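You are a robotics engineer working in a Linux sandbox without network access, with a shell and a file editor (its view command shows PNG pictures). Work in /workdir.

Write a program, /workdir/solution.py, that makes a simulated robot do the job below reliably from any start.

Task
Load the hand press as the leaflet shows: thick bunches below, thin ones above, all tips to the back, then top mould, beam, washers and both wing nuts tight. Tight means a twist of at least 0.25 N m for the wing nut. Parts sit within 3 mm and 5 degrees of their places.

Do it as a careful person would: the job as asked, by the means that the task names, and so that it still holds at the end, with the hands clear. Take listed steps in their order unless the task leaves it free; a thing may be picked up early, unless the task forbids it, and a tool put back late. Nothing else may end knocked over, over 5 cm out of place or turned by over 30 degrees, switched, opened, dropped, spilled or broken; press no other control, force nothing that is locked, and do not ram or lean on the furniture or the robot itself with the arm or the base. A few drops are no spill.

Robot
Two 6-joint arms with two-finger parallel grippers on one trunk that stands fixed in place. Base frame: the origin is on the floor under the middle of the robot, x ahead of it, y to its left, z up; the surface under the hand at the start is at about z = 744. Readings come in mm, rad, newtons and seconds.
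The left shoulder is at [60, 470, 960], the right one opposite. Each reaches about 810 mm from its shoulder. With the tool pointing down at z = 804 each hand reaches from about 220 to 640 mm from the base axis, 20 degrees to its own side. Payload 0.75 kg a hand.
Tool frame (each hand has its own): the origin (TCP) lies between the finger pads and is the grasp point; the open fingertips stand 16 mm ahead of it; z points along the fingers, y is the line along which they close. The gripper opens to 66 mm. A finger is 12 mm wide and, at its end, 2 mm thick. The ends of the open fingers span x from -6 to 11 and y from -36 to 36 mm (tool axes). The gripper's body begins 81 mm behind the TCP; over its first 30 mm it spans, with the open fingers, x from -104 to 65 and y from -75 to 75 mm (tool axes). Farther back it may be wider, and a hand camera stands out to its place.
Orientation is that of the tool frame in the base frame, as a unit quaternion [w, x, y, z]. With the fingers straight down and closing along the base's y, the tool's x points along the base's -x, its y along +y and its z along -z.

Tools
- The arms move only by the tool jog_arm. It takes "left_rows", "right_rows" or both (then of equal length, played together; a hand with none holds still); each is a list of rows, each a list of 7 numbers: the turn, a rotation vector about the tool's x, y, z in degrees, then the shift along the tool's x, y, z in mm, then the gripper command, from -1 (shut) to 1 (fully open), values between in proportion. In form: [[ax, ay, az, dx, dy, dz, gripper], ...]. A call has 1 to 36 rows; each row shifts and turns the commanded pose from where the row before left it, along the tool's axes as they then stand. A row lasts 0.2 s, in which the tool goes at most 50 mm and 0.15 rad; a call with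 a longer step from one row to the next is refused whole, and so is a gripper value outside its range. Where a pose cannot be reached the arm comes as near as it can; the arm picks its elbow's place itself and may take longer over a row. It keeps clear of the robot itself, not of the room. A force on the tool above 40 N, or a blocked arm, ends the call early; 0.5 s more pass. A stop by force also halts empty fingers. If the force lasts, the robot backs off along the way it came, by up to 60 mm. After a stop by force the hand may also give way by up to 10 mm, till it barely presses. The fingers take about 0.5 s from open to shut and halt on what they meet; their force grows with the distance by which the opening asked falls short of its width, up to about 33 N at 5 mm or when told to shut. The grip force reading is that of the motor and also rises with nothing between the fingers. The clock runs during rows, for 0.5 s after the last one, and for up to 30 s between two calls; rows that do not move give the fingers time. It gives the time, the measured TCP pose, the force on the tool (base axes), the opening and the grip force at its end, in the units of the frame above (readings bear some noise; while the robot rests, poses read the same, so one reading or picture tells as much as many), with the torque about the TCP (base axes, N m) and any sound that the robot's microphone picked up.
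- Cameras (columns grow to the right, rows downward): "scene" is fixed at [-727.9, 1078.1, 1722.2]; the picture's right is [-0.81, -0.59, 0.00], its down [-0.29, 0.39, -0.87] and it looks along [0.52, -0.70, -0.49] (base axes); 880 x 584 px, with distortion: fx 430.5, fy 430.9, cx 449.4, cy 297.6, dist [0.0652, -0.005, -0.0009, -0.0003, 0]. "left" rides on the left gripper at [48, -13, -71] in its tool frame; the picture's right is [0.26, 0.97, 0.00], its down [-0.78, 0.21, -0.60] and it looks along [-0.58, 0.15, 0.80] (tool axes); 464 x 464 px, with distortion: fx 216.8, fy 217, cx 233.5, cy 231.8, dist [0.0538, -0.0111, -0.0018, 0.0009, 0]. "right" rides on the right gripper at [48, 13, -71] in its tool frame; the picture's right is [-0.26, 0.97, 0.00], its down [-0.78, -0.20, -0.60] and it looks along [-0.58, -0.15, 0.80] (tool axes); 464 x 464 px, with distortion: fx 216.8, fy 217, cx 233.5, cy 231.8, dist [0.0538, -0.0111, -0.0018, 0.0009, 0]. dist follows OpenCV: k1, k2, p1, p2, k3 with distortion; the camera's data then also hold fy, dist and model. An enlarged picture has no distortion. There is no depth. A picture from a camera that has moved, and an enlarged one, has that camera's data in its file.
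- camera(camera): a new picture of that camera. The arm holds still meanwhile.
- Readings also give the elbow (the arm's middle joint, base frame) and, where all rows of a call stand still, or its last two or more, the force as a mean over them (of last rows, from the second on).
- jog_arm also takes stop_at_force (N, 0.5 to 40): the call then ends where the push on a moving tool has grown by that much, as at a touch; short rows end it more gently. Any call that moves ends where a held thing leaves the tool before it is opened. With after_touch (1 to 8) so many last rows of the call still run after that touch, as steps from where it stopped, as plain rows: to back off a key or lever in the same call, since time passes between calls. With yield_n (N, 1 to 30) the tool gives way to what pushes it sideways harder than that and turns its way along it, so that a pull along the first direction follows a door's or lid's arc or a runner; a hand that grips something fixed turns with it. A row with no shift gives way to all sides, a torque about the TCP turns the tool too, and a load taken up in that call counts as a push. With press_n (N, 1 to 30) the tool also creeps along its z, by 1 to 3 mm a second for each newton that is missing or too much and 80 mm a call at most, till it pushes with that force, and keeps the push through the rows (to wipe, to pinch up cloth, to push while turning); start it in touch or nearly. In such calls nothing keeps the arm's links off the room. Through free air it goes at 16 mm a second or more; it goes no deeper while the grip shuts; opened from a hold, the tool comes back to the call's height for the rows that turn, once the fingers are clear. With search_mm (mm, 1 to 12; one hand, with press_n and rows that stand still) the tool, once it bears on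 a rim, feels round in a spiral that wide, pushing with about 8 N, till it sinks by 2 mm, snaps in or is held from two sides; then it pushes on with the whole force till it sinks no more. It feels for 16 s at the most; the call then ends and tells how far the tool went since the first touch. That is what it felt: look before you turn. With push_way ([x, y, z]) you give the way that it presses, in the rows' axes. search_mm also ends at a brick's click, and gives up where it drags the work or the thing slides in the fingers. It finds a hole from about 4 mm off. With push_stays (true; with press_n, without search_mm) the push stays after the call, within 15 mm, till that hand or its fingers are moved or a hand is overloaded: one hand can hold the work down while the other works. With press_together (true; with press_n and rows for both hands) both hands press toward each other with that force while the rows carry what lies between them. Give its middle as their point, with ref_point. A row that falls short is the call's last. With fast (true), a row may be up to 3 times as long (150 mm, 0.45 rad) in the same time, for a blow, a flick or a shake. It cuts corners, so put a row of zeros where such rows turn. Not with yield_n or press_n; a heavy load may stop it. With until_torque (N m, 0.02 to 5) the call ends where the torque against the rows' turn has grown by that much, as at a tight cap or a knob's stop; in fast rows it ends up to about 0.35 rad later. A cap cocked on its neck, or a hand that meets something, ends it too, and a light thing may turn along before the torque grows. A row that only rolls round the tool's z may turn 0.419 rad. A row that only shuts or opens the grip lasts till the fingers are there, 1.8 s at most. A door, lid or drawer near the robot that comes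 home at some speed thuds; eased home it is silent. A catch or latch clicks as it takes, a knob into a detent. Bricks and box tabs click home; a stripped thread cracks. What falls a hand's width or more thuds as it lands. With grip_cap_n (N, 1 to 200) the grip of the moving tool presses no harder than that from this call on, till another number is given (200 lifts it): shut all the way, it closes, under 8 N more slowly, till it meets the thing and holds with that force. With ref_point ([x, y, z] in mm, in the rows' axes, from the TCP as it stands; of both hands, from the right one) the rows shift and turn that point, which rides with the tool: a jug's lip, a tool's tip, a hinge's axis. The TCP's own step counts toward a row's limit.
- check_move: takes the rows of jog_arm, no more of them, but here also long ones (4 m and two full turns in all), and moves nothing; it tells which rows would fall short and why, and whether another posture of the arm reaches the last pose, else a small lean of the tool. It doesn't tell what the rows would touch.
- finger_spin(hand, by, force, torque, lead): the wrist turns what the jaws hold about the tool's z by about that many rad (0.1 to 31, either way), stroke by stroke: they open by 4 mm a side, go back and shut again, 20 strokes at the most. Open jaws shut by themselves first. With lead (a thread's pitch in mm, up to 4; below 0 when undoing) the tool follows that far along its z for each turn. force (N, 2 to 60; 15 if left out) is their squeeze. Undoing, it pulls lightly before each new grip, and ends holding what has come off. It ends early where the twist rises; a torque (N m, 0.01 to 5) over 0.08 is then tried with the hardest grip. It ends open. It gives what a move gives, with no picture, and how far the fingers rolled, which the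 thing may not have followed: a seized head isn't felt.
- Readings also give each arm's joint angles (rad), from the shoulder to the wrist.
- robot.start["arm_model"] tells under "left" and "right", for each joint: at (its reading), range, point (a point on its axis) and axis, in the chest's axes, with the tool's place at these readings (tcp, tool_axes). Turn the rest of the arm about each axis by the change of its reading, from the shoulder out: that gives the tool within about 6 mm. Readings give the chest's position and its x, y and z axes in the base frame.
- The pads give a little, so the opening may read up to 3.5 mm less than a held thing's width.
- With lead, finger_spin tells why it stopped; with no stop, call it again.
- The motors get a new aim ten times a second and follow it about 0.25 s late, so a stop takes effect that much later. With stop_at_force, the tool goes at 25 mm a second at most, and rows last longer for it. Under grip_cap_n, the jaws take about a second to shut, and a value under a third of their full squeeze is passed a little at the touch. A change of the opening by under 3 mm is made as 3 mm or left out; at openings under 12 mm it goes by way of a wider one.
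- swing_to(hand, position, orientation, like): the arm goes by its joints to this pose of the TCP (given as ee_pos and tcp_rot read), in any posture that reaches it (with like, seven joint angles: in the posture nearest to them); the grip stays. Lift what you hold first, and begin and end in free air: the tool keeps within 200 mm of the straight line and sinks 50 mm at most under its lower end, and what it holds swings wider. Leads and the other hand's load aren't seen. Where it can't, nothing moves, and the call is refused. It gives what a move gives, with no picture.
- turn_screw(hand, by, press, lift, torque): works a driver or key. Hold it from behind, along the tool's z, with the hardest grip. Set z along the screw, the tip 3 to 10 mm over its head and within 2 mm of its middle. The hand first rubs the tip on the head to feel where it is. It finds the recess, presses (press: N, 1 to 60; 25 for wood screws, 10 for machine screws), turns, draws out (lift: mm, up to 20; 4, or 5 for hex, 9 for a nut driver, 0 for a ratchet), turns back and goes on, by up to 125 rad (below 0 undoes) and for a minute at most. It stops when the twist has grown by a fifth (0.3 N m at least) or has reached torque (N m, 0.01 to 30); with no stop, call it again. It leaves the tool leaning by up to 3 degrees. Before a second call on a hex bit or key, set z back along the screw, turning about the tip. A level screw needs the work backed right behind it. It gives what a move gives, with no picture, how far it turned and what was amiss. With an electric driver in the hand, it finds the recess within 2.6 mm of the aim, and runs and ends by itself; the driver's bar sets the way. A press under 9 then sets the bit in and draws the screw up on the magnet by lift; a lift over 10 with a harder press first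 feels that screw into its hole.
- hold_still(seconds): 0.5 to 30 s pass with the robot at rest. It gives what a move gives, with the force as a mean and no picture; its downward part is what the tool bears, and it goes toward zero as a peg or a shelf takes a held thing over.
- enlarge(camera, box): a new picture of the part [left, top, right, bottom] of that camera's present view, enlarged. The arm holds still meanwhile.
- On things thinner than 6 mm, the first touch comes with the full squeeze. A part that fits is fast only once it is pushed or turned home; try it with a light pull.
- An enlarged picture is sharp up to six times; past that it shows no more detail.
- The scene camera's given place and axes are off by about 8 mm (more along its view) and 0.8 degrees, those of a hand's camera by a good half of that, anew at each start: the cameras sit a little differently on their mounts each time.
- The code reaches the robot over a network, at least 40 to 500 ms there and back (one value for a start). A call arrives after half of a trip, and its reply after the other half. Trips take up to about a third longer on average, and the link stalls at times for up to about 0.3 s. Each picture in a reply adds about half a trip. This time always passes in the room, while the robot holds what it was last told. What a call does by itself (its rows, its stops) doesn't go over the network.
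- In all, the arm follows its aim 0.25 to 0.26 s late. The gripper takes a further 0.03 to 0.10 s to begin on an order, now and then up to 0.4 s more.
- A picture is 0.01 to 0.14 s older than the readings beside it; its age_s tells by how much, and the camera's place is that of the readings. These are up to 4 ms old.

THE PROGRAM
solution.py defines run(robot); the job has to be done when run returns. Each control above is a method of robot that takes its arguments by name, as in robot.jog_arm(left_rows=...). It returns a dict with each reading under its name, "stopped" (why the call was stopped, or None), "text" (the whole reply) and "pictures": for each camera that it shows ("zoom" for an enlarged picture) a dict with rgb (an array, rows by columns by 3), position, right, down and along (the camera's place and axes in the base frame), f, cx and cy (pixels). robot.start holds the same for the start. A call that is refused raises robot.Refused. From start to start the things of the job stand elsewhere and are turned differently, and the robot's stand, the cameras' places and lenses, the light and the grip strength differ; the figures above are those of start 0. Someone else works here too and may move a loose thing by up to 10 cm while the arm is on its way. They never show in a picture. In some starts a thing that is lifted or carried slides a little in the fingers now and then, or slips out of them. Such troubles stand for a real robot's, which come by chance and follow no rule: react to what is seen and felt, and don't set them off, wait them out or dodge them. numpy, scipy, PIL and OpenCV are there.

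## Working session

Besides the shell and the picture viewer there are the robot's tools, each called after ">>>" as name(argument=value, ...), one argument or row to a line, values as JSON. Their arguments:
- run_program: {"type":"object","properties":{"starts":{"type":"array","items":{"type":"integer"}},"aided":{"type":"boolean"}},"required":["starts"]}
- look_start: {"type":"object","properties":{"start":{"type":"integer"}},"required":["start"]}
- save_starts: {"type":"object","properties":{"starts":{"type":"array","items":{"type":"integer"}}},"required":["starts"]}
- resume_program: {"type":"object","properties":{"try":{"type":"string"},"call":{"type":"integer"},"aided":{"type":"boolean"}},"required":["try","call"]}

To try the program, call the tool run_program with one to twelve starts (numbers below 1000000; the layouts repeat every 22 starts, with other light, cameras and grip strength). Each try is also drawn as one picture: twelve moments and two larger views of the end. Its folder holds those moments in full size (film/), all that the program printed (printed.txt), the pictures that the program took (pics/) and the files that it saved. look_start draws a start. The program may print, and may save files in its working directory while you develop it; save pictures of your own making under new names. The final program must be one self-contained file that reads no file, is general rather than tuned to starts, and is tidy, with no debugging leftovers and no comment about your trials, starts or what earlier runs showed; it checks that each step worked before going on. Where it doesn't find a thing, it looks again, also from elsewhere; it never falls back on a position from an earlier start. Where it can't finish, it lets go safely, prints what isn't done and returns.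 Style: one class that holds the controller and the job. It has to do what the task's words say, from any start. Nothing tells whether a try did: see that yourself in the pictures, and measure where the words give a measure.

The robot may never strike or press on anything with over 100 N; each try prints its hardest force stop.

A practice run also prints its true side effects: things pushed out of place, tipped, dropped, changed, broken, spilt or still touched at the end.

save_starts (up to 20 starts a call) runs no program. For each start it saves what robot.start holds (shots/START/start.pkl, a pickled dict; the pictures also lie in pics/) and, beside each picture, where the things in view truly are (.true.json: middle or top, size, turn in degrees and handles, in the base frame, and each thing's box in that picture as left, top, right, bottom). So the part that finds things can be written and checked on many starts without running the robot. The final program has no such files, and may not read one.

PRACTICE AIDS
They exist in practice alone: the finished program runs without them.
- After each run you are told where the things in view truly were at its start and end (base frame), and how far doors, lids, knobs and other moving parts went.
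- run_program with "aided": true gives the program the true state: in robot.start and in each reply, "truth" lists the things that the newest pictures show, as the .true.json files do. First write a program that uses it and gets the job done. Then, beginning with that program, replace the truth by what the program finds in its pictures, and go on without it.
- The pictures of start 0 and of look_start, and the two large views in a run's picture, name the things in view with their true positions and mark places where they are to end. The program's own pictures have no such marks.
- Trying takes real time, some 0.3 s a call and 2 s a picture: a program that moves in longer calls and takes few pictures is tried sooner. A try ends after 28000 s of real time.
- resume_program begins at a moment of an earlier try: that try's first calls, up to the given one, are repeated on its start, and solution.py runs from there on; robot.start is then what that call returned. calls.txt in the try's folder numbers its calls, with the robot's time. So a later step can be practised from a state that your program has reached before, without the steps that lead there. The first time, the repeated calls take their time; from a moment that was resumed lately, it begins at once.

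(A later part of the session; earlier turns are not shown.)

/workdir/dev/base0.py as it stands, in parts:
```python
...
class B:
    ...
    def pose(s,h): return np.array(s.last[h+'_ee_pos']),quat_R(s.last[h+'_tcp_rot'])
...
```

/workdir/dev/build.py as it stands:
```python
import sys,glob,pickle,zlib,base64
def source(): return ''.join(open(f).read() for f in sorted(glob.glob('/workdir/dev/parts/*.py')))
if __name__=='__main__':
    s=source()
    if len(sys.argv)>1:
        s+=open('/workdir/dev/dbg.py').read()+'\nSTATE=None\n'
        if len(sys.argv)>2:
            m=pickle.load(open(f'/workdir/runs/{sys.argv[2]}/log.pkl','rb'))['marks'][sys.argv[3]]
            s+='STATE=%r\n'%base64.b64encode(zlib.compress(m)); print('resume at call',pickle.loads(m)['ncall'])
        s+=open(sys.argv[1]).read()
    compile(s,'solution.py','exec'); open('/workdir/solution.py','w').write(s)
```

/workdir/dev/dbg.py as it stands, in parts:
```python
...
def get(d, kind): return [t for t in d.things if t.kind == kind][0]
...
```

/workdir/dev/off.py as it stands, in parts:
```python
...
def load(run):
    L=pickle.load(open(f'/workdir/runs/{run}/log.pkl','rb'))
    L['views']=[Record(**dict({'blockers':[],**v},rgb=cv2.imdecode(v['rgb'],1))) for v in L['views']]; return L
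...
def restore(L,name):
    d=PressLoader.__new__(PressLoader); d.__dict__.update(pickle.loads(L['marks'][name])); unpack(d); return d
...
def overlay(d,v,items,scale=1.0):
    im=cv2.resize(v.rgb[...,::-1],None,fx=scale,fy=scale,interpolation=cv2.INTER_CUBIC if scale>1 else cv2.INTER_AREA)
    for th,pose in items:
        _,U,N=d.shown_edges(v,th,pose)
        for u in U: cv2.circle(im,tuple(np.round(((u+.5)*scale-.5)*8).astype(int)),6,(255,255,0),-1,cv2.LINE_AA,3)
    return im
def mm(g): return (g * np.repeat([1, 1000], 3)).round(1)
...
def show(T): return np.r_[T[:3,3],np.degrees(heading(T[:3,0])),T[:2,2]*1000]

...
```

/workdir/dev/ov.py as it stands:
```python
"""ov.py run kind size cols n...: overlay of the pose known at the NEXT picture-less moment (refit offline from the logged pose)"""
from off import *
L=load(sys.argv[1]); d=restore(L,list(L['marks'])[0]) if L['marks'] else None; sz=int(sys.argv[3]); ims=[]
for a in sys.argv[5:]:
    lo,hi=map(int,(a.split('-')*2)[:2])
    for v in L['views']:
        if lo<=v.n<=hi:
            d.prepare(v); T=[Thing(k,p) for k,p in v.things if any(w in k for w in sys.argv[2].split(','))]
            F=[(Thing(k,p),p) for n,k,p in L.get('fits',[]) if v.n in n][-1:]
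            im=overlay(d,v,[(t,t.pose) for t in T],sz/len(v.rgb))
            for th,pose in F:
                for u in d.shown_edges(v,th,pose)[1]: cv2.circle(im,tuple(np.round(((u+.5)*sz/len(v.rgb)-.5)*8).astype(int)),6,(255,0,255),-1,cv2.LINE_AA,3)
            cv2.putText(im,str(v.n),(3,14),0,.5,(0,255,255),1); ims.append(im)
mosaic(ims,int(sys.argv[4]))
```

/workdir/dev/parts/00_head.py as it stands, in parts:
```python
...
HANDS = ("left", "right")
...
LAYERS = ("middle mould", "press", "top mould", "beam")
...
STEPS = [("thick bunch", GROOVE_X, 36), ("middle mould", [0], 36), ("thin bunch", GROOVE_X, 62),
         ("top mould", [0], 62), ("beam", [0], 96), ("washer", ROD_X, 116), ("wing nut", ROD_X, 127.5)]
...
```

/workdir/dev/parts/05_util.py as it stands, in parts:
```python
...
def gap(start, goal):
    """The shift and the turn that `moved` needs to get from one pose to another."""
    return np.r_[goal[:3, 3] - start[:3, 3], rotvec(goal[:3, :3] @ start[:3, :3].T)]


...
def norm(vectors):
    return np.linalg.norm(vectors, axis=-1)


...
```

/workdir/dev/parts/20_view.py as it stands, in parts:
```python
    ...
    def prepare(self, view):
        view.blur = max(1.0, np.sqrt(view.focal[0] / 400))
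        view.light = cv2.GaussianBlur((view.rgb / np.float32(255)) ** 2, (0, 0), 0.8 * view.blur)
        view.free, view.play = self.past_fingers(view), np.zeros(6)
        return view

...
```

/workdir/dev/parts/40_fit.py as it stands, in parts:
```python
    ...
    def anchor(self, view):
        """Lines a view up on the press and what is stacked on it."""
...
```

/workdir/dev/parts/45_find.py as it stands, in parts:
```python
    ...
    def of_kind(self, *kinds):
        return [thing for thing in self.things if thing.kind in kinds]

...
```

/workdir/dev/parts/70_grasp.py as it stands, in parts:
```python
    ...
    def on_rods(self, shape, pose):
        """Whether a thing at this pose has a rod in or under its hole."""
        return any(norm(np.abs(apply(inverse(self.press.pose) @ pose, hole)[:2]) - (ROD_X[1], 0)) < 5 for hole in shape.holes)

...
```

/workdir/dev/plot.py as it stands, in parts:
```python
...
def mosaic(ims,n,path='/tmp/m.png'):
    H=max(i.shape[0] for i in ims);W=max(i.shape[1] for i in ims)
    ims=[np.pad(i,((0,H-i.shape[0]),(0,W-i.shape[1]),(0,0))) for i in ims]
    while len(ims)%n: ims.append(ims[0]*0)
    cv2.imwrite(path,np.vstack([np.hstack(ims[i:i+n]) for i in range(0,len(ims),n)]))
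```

View /tmp/m.png

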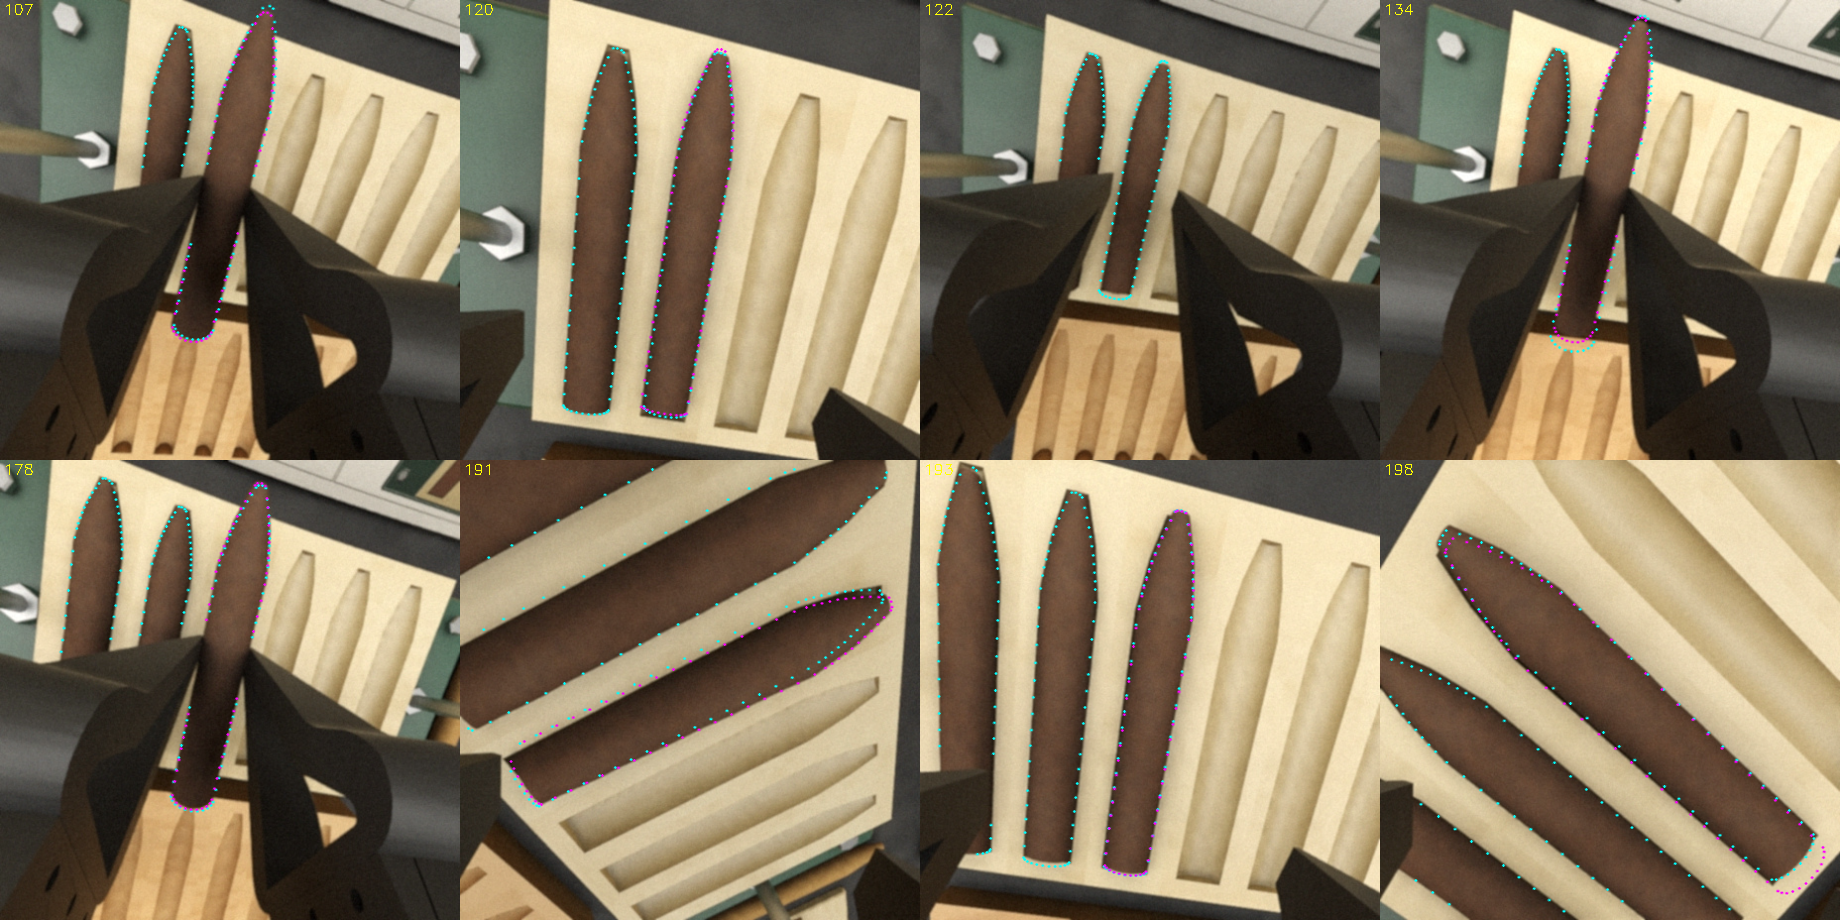

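```bash
cd /workdir/dev && cat > /tmp/q.py <<'E'
from off import *
L=load('032_start0'); log={e['n']:e for e in L['log']}
print({t['name'] for e in L['log'] for t in e['r'].get('truth',[])})
print([t for t in log[73]['r']['truth'] if 'bunch' in t['name'] or 'base' in t['name'] or 'lower' in t['name']][:2])
for run in ('032_start0','032_start17'):
  L=load(run); log={e['n']:e for e in L['log']}
  for ns,k,p in L['fits']:
    T=[t for t in log[ns[-1]]['r'].get('truth',[]) if t['name']==k]
    if not T: continue
    t=min(T,key=lambda t:norm(t['centre']-p[:3,3]))
    if p[1,3]>60: print(ns,t['centre'],t.get('tilt'),t['size'],'err',(p[:3,3]-t['centre']).round(1),'pitch',np.degrees(p[2,1]).round(1))
E
./py /tmp/q.py
```

```text
{'press beam', 'middle mould', 'thick bunch', 'press washer', 'thin bunch', 'top mould'}
[{'name': 'thick bunch', 'centre': [613.0, -118.0, 763.0], 'size': [130.0, 20.0, 20.0], 'yaw': 4.0, 'tilt': 0, 'foot_top_z': [752.0, 773.0]}, {'name': 'thick bunch', 'centre': [601.0, 214.0, 780.0], 'size': [130.0, 20.0, 20.0], 'yaw': 4.0, 'tilt': 13, 'foot_top_z': [767.0, 792.0]}]
[58] [601.0, 213.0, 815.0] 4 [130.0, 20.0, 20.0] err [0.4 7.1 1.1] pitch -4.2
[71, 73] [601.0, 214.0, 780.0] 13 [130.0, 20.0, 20.0] err [-1.3  6.1 -0.7] pitch -0.7
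[107] [604.0, 180.0, 814.0] 5 [130.0, 20.0, 20.0] err [-5.1  7.   1.5] pitch 0.5
[116, 118] [608.0, 179.0, 782.0] 3 [130.0, 20.0, 20.0] err [-1.1  6.9  0.5] pitch 2.8
[120] [608.0, 179.0, 782.0] 3 [130.0, 20.0, 20.0] err [2.4 7.7 3.7] pitch -5.9
[124] [608.0, 179.0, 782.0] 3 [130.0, 20.0, 20.0] err [2.  7.7 5. ] pitch -8.7
[134] [601.0, 179.0, 810.0] 8 [130.0, 20.0, 20.0] err [-2.1  7.1  3. ] pitch 8.4
[143, 145] [605.0, 179.0, 779.0] 2 [130.0, 20.0, 20.0] err [-1.4  6.3  0.7] pitch 0.2
[178] [603.0, 145.0, 814.0] 2 [130.0, 20.0, 20.0] err [-3.3  6.7  0.2] pitch 5.8
[189, 191] [607.0, 144.0, 781.0] 3 [130.0, 20.0, 20.0] err [-0.4  6.4  1.1] pitch 2.1
[193] [607.0, 144.0, 781.0] 3 [130.0, 20.0, 20.0] err [-1.5  6.2  0.4] pitch 5.8
[198] [607.0, 144.0, 781.0] 3 [130.0, 20.0, 20.0] err [-6.8  6.9  7.8] pitch 10.4
[211] [608.0, 144.0, 781.0] 26 [130.0, 20.0, 20.0] err [-7.9  7.2 13.5] pitch 6.4
[58] [612.0, 187.0, 803.0] 4 [130.0, 20.0, 20.0] err [-13.1   9.2   1.5] pitch 3.6
[67, 69] [617.0, 186.0, 769.0] 4 [130.0, 20.0, 20.0] err [-7.9  8.8  0.9] pitch 3.2
[71] [617.0, 186.0, 769.0] 4 [130.0, 20.0, 20.0] err [-4.5  9.1  3.5] pitch -7.3
[85] [613.0, 191.0, 800.0] 8 [130.0, 20.0, 20.0] err [-7.4  9.   1.4] pitch 7.7
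[93, 95] [613.0, 187.0, 767.0] 2 [130.0, 20.0, 20.0] err [-7.3  8.1 -0. ] pitch -0.1
[124] [614.0, 157.0, 804.0] 4 [130.0, 20.0, 20.0] err [-12.    8.9   1.5] pitch 1.7
[133, 135] [615.0, 152.0, 769.0] 3 [130.0, 20.0, 20.0] err [-7.9  8.   0.8] pitch 2.8
[137] [615.0, 152.0, 769.0] 3 [130.0, 20.0, 20.0] err [-5.   8.6  4.7] pitch -5.7
[149] [613.0, 152.0, 769.0] 84 [130.0, 20.0, 20.0] err [-12.7   9.6  12.2] pitch 4.3
[160] [613.0, 152.0, 769.0] 89 [130.0, 20.0, 20.0] err [-4.5  9.1 10.4] pitch -5.8
[168] [609.0, 152.0, 795.0] 92 [130.0, 20.0, 20.0] err [-7.9  9.1  5.4] pitch 3.3
[177, 179] [612.0, 152.0, 767.0] 91 [130.0, 20.0, 20.0] err [-7.5  8.  -0.1] pitch -0.0
[207] [607.0, 118.0, 804.0] 19 [130.0, 20.0, 20.0] err [-6.   8.2  2.4] pitch -0.7
[216, 218] [609.0, 117.0, 767.0] 24 [130.0, 20.0, 20.0] err [-7.1  9.   1. ] pitch -0.2
[249] [604.0, 80.0, 804.0] 2 [130.0, 20.0, 20.0] err [-8.1  9.4  2.1] pitch 2.5
[257, 259] [609.0, 83.0, 769.0] 2 [130.0, 20.0, 20.0] err [-6.3  7.9  0.2] pitch 2.4
[261] [609.0, 83.0, 769.0] 2 [130.0, 20.0, 20.0] err [-9.9  9.4  5. ] pitch 3.8
[272] [614.0, 82.0, 798.0] 6 [130.0, 20.0, 20.0] err [-16.    9.9   6.8] pitch 3.1
[282, 284] [617.0, 82.0, 771.0] 9 [130.0, 20.0, 20.0] err [-15.8  12.6  -5.7] pitch 2.8
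[286] [617.0, 82.0, 771.0] 9 [130.0, 20.0, 20.0] err [-14.8  13.8  -5.5] pitch -0.2
[290] [617.0, 82.0, 771.0] 9 [130.0, 20.0, 20.0] err [-4.5 10.   4.6] pitch -3.5
[299] [606.0, 83.0, 800.0] 8 [130.0, 20.0, 20.0] err [-5.3  8.7  1.1] pitch 1.2
[308, 310] [607.0, 82.0, 767.0] 5 [130.0, 20.0, 20.0] err [-7.3 13.7 -3.7] pitch 1.1
[312] [607.0, 82.0, 767.0] 5 [130.0, 20.0, 20.0] err [-7.3 11.3 -3.7] pitch 0.2
[316] [607.0, 82.0, 767.0] 5 [130.0, 20.0, 20.0] err [-2.6  8.4  9.4] pitch -5.9
[327] [606.0, 80.0, 802.0] 7 [130.0, 20.0, 20.0] err [-5.1  8.5  2. ] pitch 4.3
[335, 337] [607.0, 82.0, 767.0] 10 [130.0, 20.0, 20.0] err [-5.7  8.1  0.2] pitch 0.1
```

```bash
cd /workdir/dev && cat >> off.py <<'E'
def scene(L,n):
    """the loader with things as at picture n, and that view"""
    d=restore(L,list(L['marks'])[0]); v=[v for v in L['views'] if v.n==n][0]; v=Record(**vars(v)); d.prepare(v)
    for t,(k,p) in zip(d.things,v.things):
        t.pose=p; t.done=k=='press' or (k in LAYERS and d.on_rods(t.shape,p) and abs(p[2,3]-d.table-[z for kk,_,z in STEPS if kk==k][0])<.01)
    e=[e for e in L['log'] if e['n']==n][0]; d.reading=e['r']
    for h in HANDS: d.arms[h].q=e['q'][h]
    return d,v
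E
cat > /tmp/q.py <<'E'
from off import *
ims=[]
for run,n in (('032_start0',107),('032_start17',58),('032_start17',124)):
    L=load(run); d,v=scene(L,n); p0=v.pose.copy(); d.anchor(v); print('anchor',mm(gap(p0,v.pose)))
    th=max(d.of_kind('thick bunch'),key=lambda t:t.pose[2,3]); f=[p for ns,k,p in L['fits'] if ns==[n]][0]
    print([t for t in d.reading['truth'] if t['centre'][2]>795], show(th.pose),show(f))
    ims.append(overlay(d,v,[(d.press,d.press.pose),(th,f)],2)[:800,150:780])
mosaic(ims,3)
E
./py /tmp/q.py
```

```text
anchor [-0.6 -0.   0.1 -0.7 -0.4  0.4]
[{'name': 'thick bunch', 'centre': [604.0, 180.0, 814.0], 'size': [130.0, 20.0, 20.0], 'yaw': 3.0, 'tilt': 5, 'foot_top_z': [799.0, 830.0]}] [600.93 186.78 815.77 -85.33  -0.22  -0.11] [598.89 186.95 815.52 -85.47  -8.12  -3.67]
anchor [-0.4 -0.2  0.4 -0.8 -0.7  0.5]
[{'name': 'thick bunch', 'centre': [612.0, 187.0, 803.0], 'size': [130.0, 20.0, 20.0], 'yaw': -4.0, 'tilt': 4, 'foot_top_z': [788.0, 817.0]}] [602.76 196.01 803.74 -92.68   1.74   4.43] [598.94 196.17 804.5  -91.47 -63.15   8.37]
anchor [-0.7  0.2  0.6 -1.  -0.8  0.6]
[{'name': 'thick bunch', 'centre': [614.0, 157.0, 804.0], 'size': [130.0, 20.0, 20.0], 'yaw': -3.0, 'tilt': 4, 'foot_top_z': [789.0, 819.0]}] [604.74 165.87 805.34 -92.01  -2.11   0.22] [602.05 165.91 805.52 -90.97 -29.35   2.31]
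```

View /tmp/m.png

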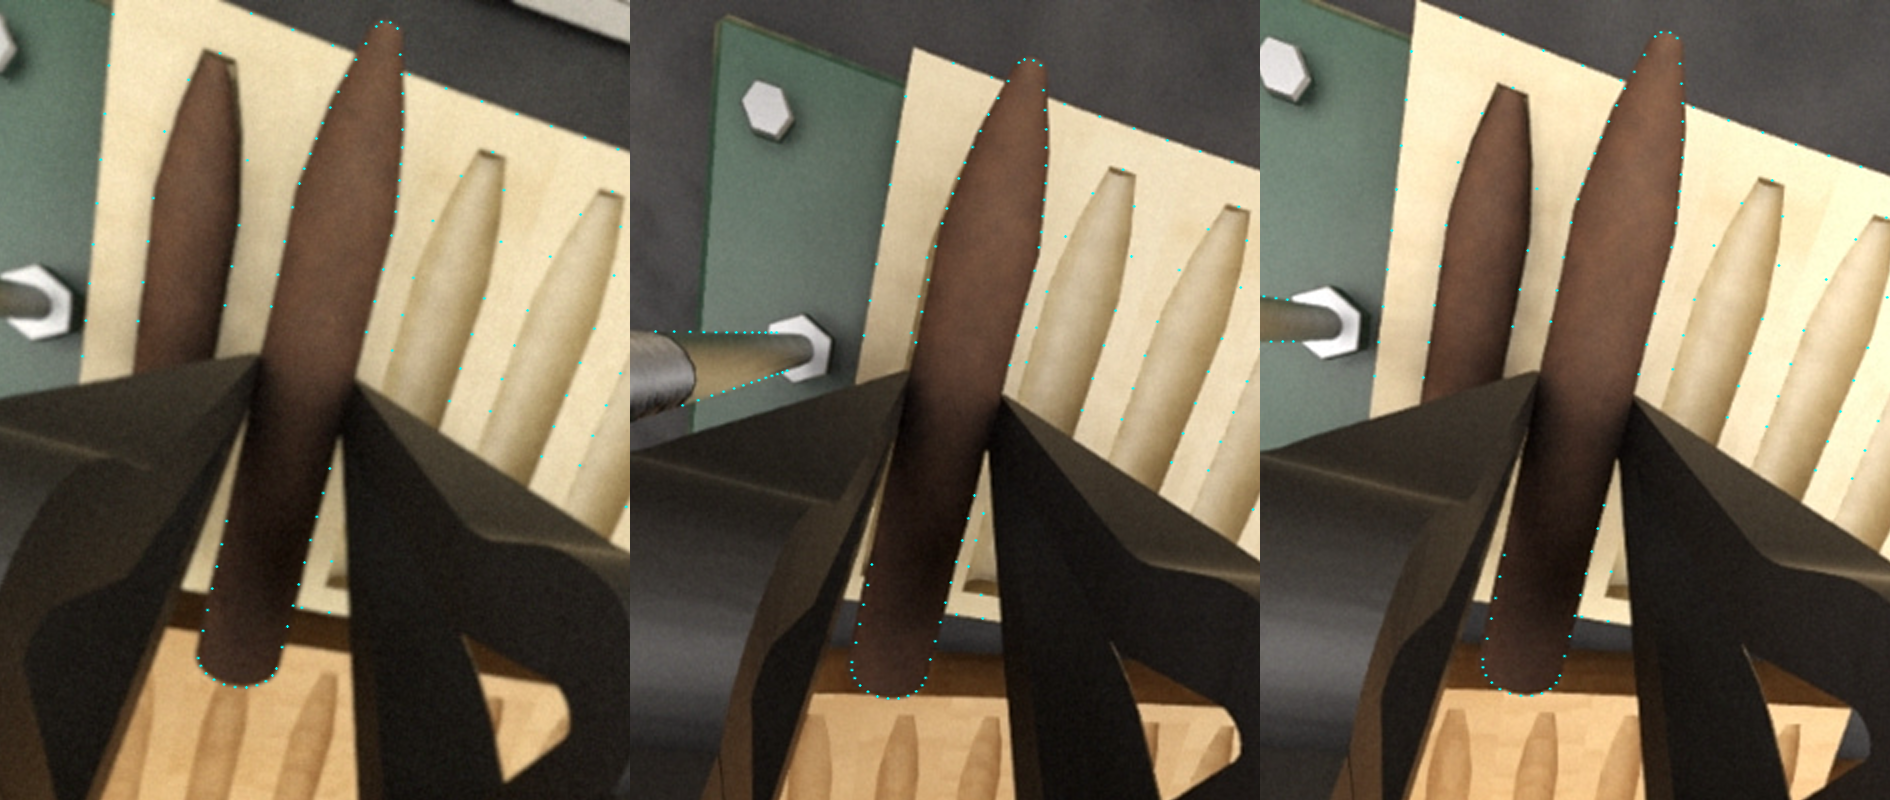

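```bash
cd /workdir/dev && W=130 ./lg 032_start3 | awk '/MARK 6/{f=1} f' | head -32; echo; W=130 ./lg 032_start17 | awk '/MARK 4/{f=1} f' | head -16; ./lg 032_start3 "SEAT|TROUBLE" | head -14
```

```text
[332] MARK 6
[335] inspect middle mould 0.96 208 [-0.6 -0.53 -0.02]
[335] plan left 17.02 True [0 -9.29 32.25] [385.1 54.6 746.9 -102.6 0.2 0.4]
[337] hover 0.9 110 [0.18 -0.09 -0.01] [48.81 0.23]
[340] at grasp [0.08 0.54 -0.81 0 0 -0]
[341] shut 17.3 23.2
[344] hold 0.83 80 [-0.6 0.1 0.3 -2.1 -4.8 -1.8] [0.4 0.3 1.3 1.8 3.5 1.8]
[347] over [0 -0.5 3.5 0.6 -2.7 -3.2]
[348] lower 127.0 [0 -0.2 127 -2.6 -1.1 1.6] [1.5, -3.4, 2.2]
[349] lower 109.0 [0.4 -0.5 109 -1.2 -1.9 3.7] [1.8, -2.7, 0.8]
[350] lower 95.5 [0.3 0.3 94.8 2.6 -0.2 2.8] [-0.6, -0.2, 0.2]
[351] lower 34.0 [1.2 -0.4 41.4 1.5 -8.5 1.7] [-7.2, 7.0, 6.4]
[351] at put 0 [1.2 -0.4 5.4 1.5 -8.5 1.7] [49.73 -0.35]
[356] SEAT middle mould 0.92 320 9.13 [0.7 0.7 3.6 -25.1 -29 -2.7]
[356] TROUBLE the middle mould is not in its place
[358] inspect middle mould 0.96 178 [-0.04 -0.27 0.1]
[358] plan left 17.71 True [0 -9.29 32.25] [568.2 -4.2 786.6 -103.1 30 25.4]
[360] hover 0.96 97 [0.26 -0.34 0.05] [47.5 1.91]
[364] at grasp [0.11 -0.35 1.64 0 0 -0]
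[365] shut 17.3 22.8
[366] STOPPED stopped in row 4 (left hand):  at 40 N
[367] STOPPED stopped in row 8 (left hand):  at 40 N
[368] STOPPED stopped in row 7 (left hand):  at 40 N
[369] STOPPED stopped in row 9 (left hand): the held thing left the tool
[369] TROUBLE stopped in row 9 (left hand): the held thing left the tool
[373] inspect middle mould 0.28 60 [-5.84 7.64 0.1]
[377] inspect middle mould 0.14 23 [2.34 2.07 0.23]
[412] inspect middle mould 0.0 0 [0 0 0]
[447] inspect middle mould 0.0 0 [0 0 0]
[481] TROUBLE the middle mould is nowhere to be seen
[484] inspect middle mould 0.0 0 [0 0 0]
[488] inspect middle mould 0.15 35 [1.75 -1.74 0.51]

[337] MARK 4
[341] inspect thick bunch 0.87 61 [-0.54 -1.01 2.51]
[341] plan right 119.93 False [0 52.02 14.34] [687 -43.8 744.9 169.6 8.1 61.2]
[344] hover 0.62 20 [0.31 0.75 -2.76] [-22.78 -39.86]
[348] at grasp [-0.39 0.22 -0.49 0 0 0]
[349] shut 12.2 0.0
[350] STOPPED stopped in row 1 (right hand): the held thing left the tool
[350] TROUBLE stopped in row 1 (right hand): the held thing left the tool
[355] inspect thick bunch 0.0 0 [0 0 0]
[360] inspect thick bunch 0.73 51 [-1.12 1.79 -2.92]
[360] TROUBLE no hand can bring the thick bunch to its place
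[362] inspect thick bunch 0.69 48 [-0.2 -0.29 -2.48]
[362] TROUBLE no hand can bring the thick bunch to its place
[364] inspect thick bunch 0.8 56 [-0.27 -0.06 -2.12]
[364] TROUBLE no hand can bring the thick bunch to its place
[364] Traceback (most recent call last):
[72] SEAT thick bunch 0.76 85 6.05 [0.1 4 2 38.8 6.1 3.9]
[72] TROUBLE the thick bunch is not in its place
[96] SEAT thick bunch 0.67 71 5.4 [0.2 2.1 1.3 56 -5.3 14.5]
[96] TROUBLE the thick bunch is not in its place
[120] SEAT thick bunch 0.84 66 1.33 [0.5 -0.3 -0.7 -3.3 -23.7 -3.8]
[148] TROUBLE stopped in row 5 (left hand): the held thing left the tool
[175] SEAT thick bunch 0.83 91 5.67 [0.5 2.8 1.8 47.4 -5.5 3.1]
[175] TROUBLE the thick bunch is not in its place
[196] SEAT thick bunch 0.92 76 1.31 [0.5 -0.1 -0.6 -5.2 -32.8 -3]
[239] SEAT thick bunch 0.87 86 5.09 [0.5 2.6 1.8 39.4 -17.8 1.4]
[239] TROUBLE the thick bunch is not in its place
[262] SEAT thick bunch 0.91 75 1.26 [0.6 0 -0.4 -6.3 -4 -4.7]
[287] SEAT thick bunch 0.91 71 1.27 [-0.1 0.2 -0.4 -10.7 -3.5 7.7]
[312] SEAT thick bunch 0.9 54 0.64 [0.5 -0.2 0.3 1.5 -4.4 0.2]
```

```bash
cd /workdir/dev && ./lr 032_start3 300 332 | grep SEAT; python3 ov.py 032_start3 "none" 600 3 330 332 344 354 356 373
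```

```text
[312] SEAT thick bunch 0.9 54 0.64 [0.5 -0.2 0.3 1.5 -4.4 0.2]
[332] SEAT thick bunch 0.91 50 1.23 [0.5 -1.1 0.1 0.3 5.7 0.9]
```

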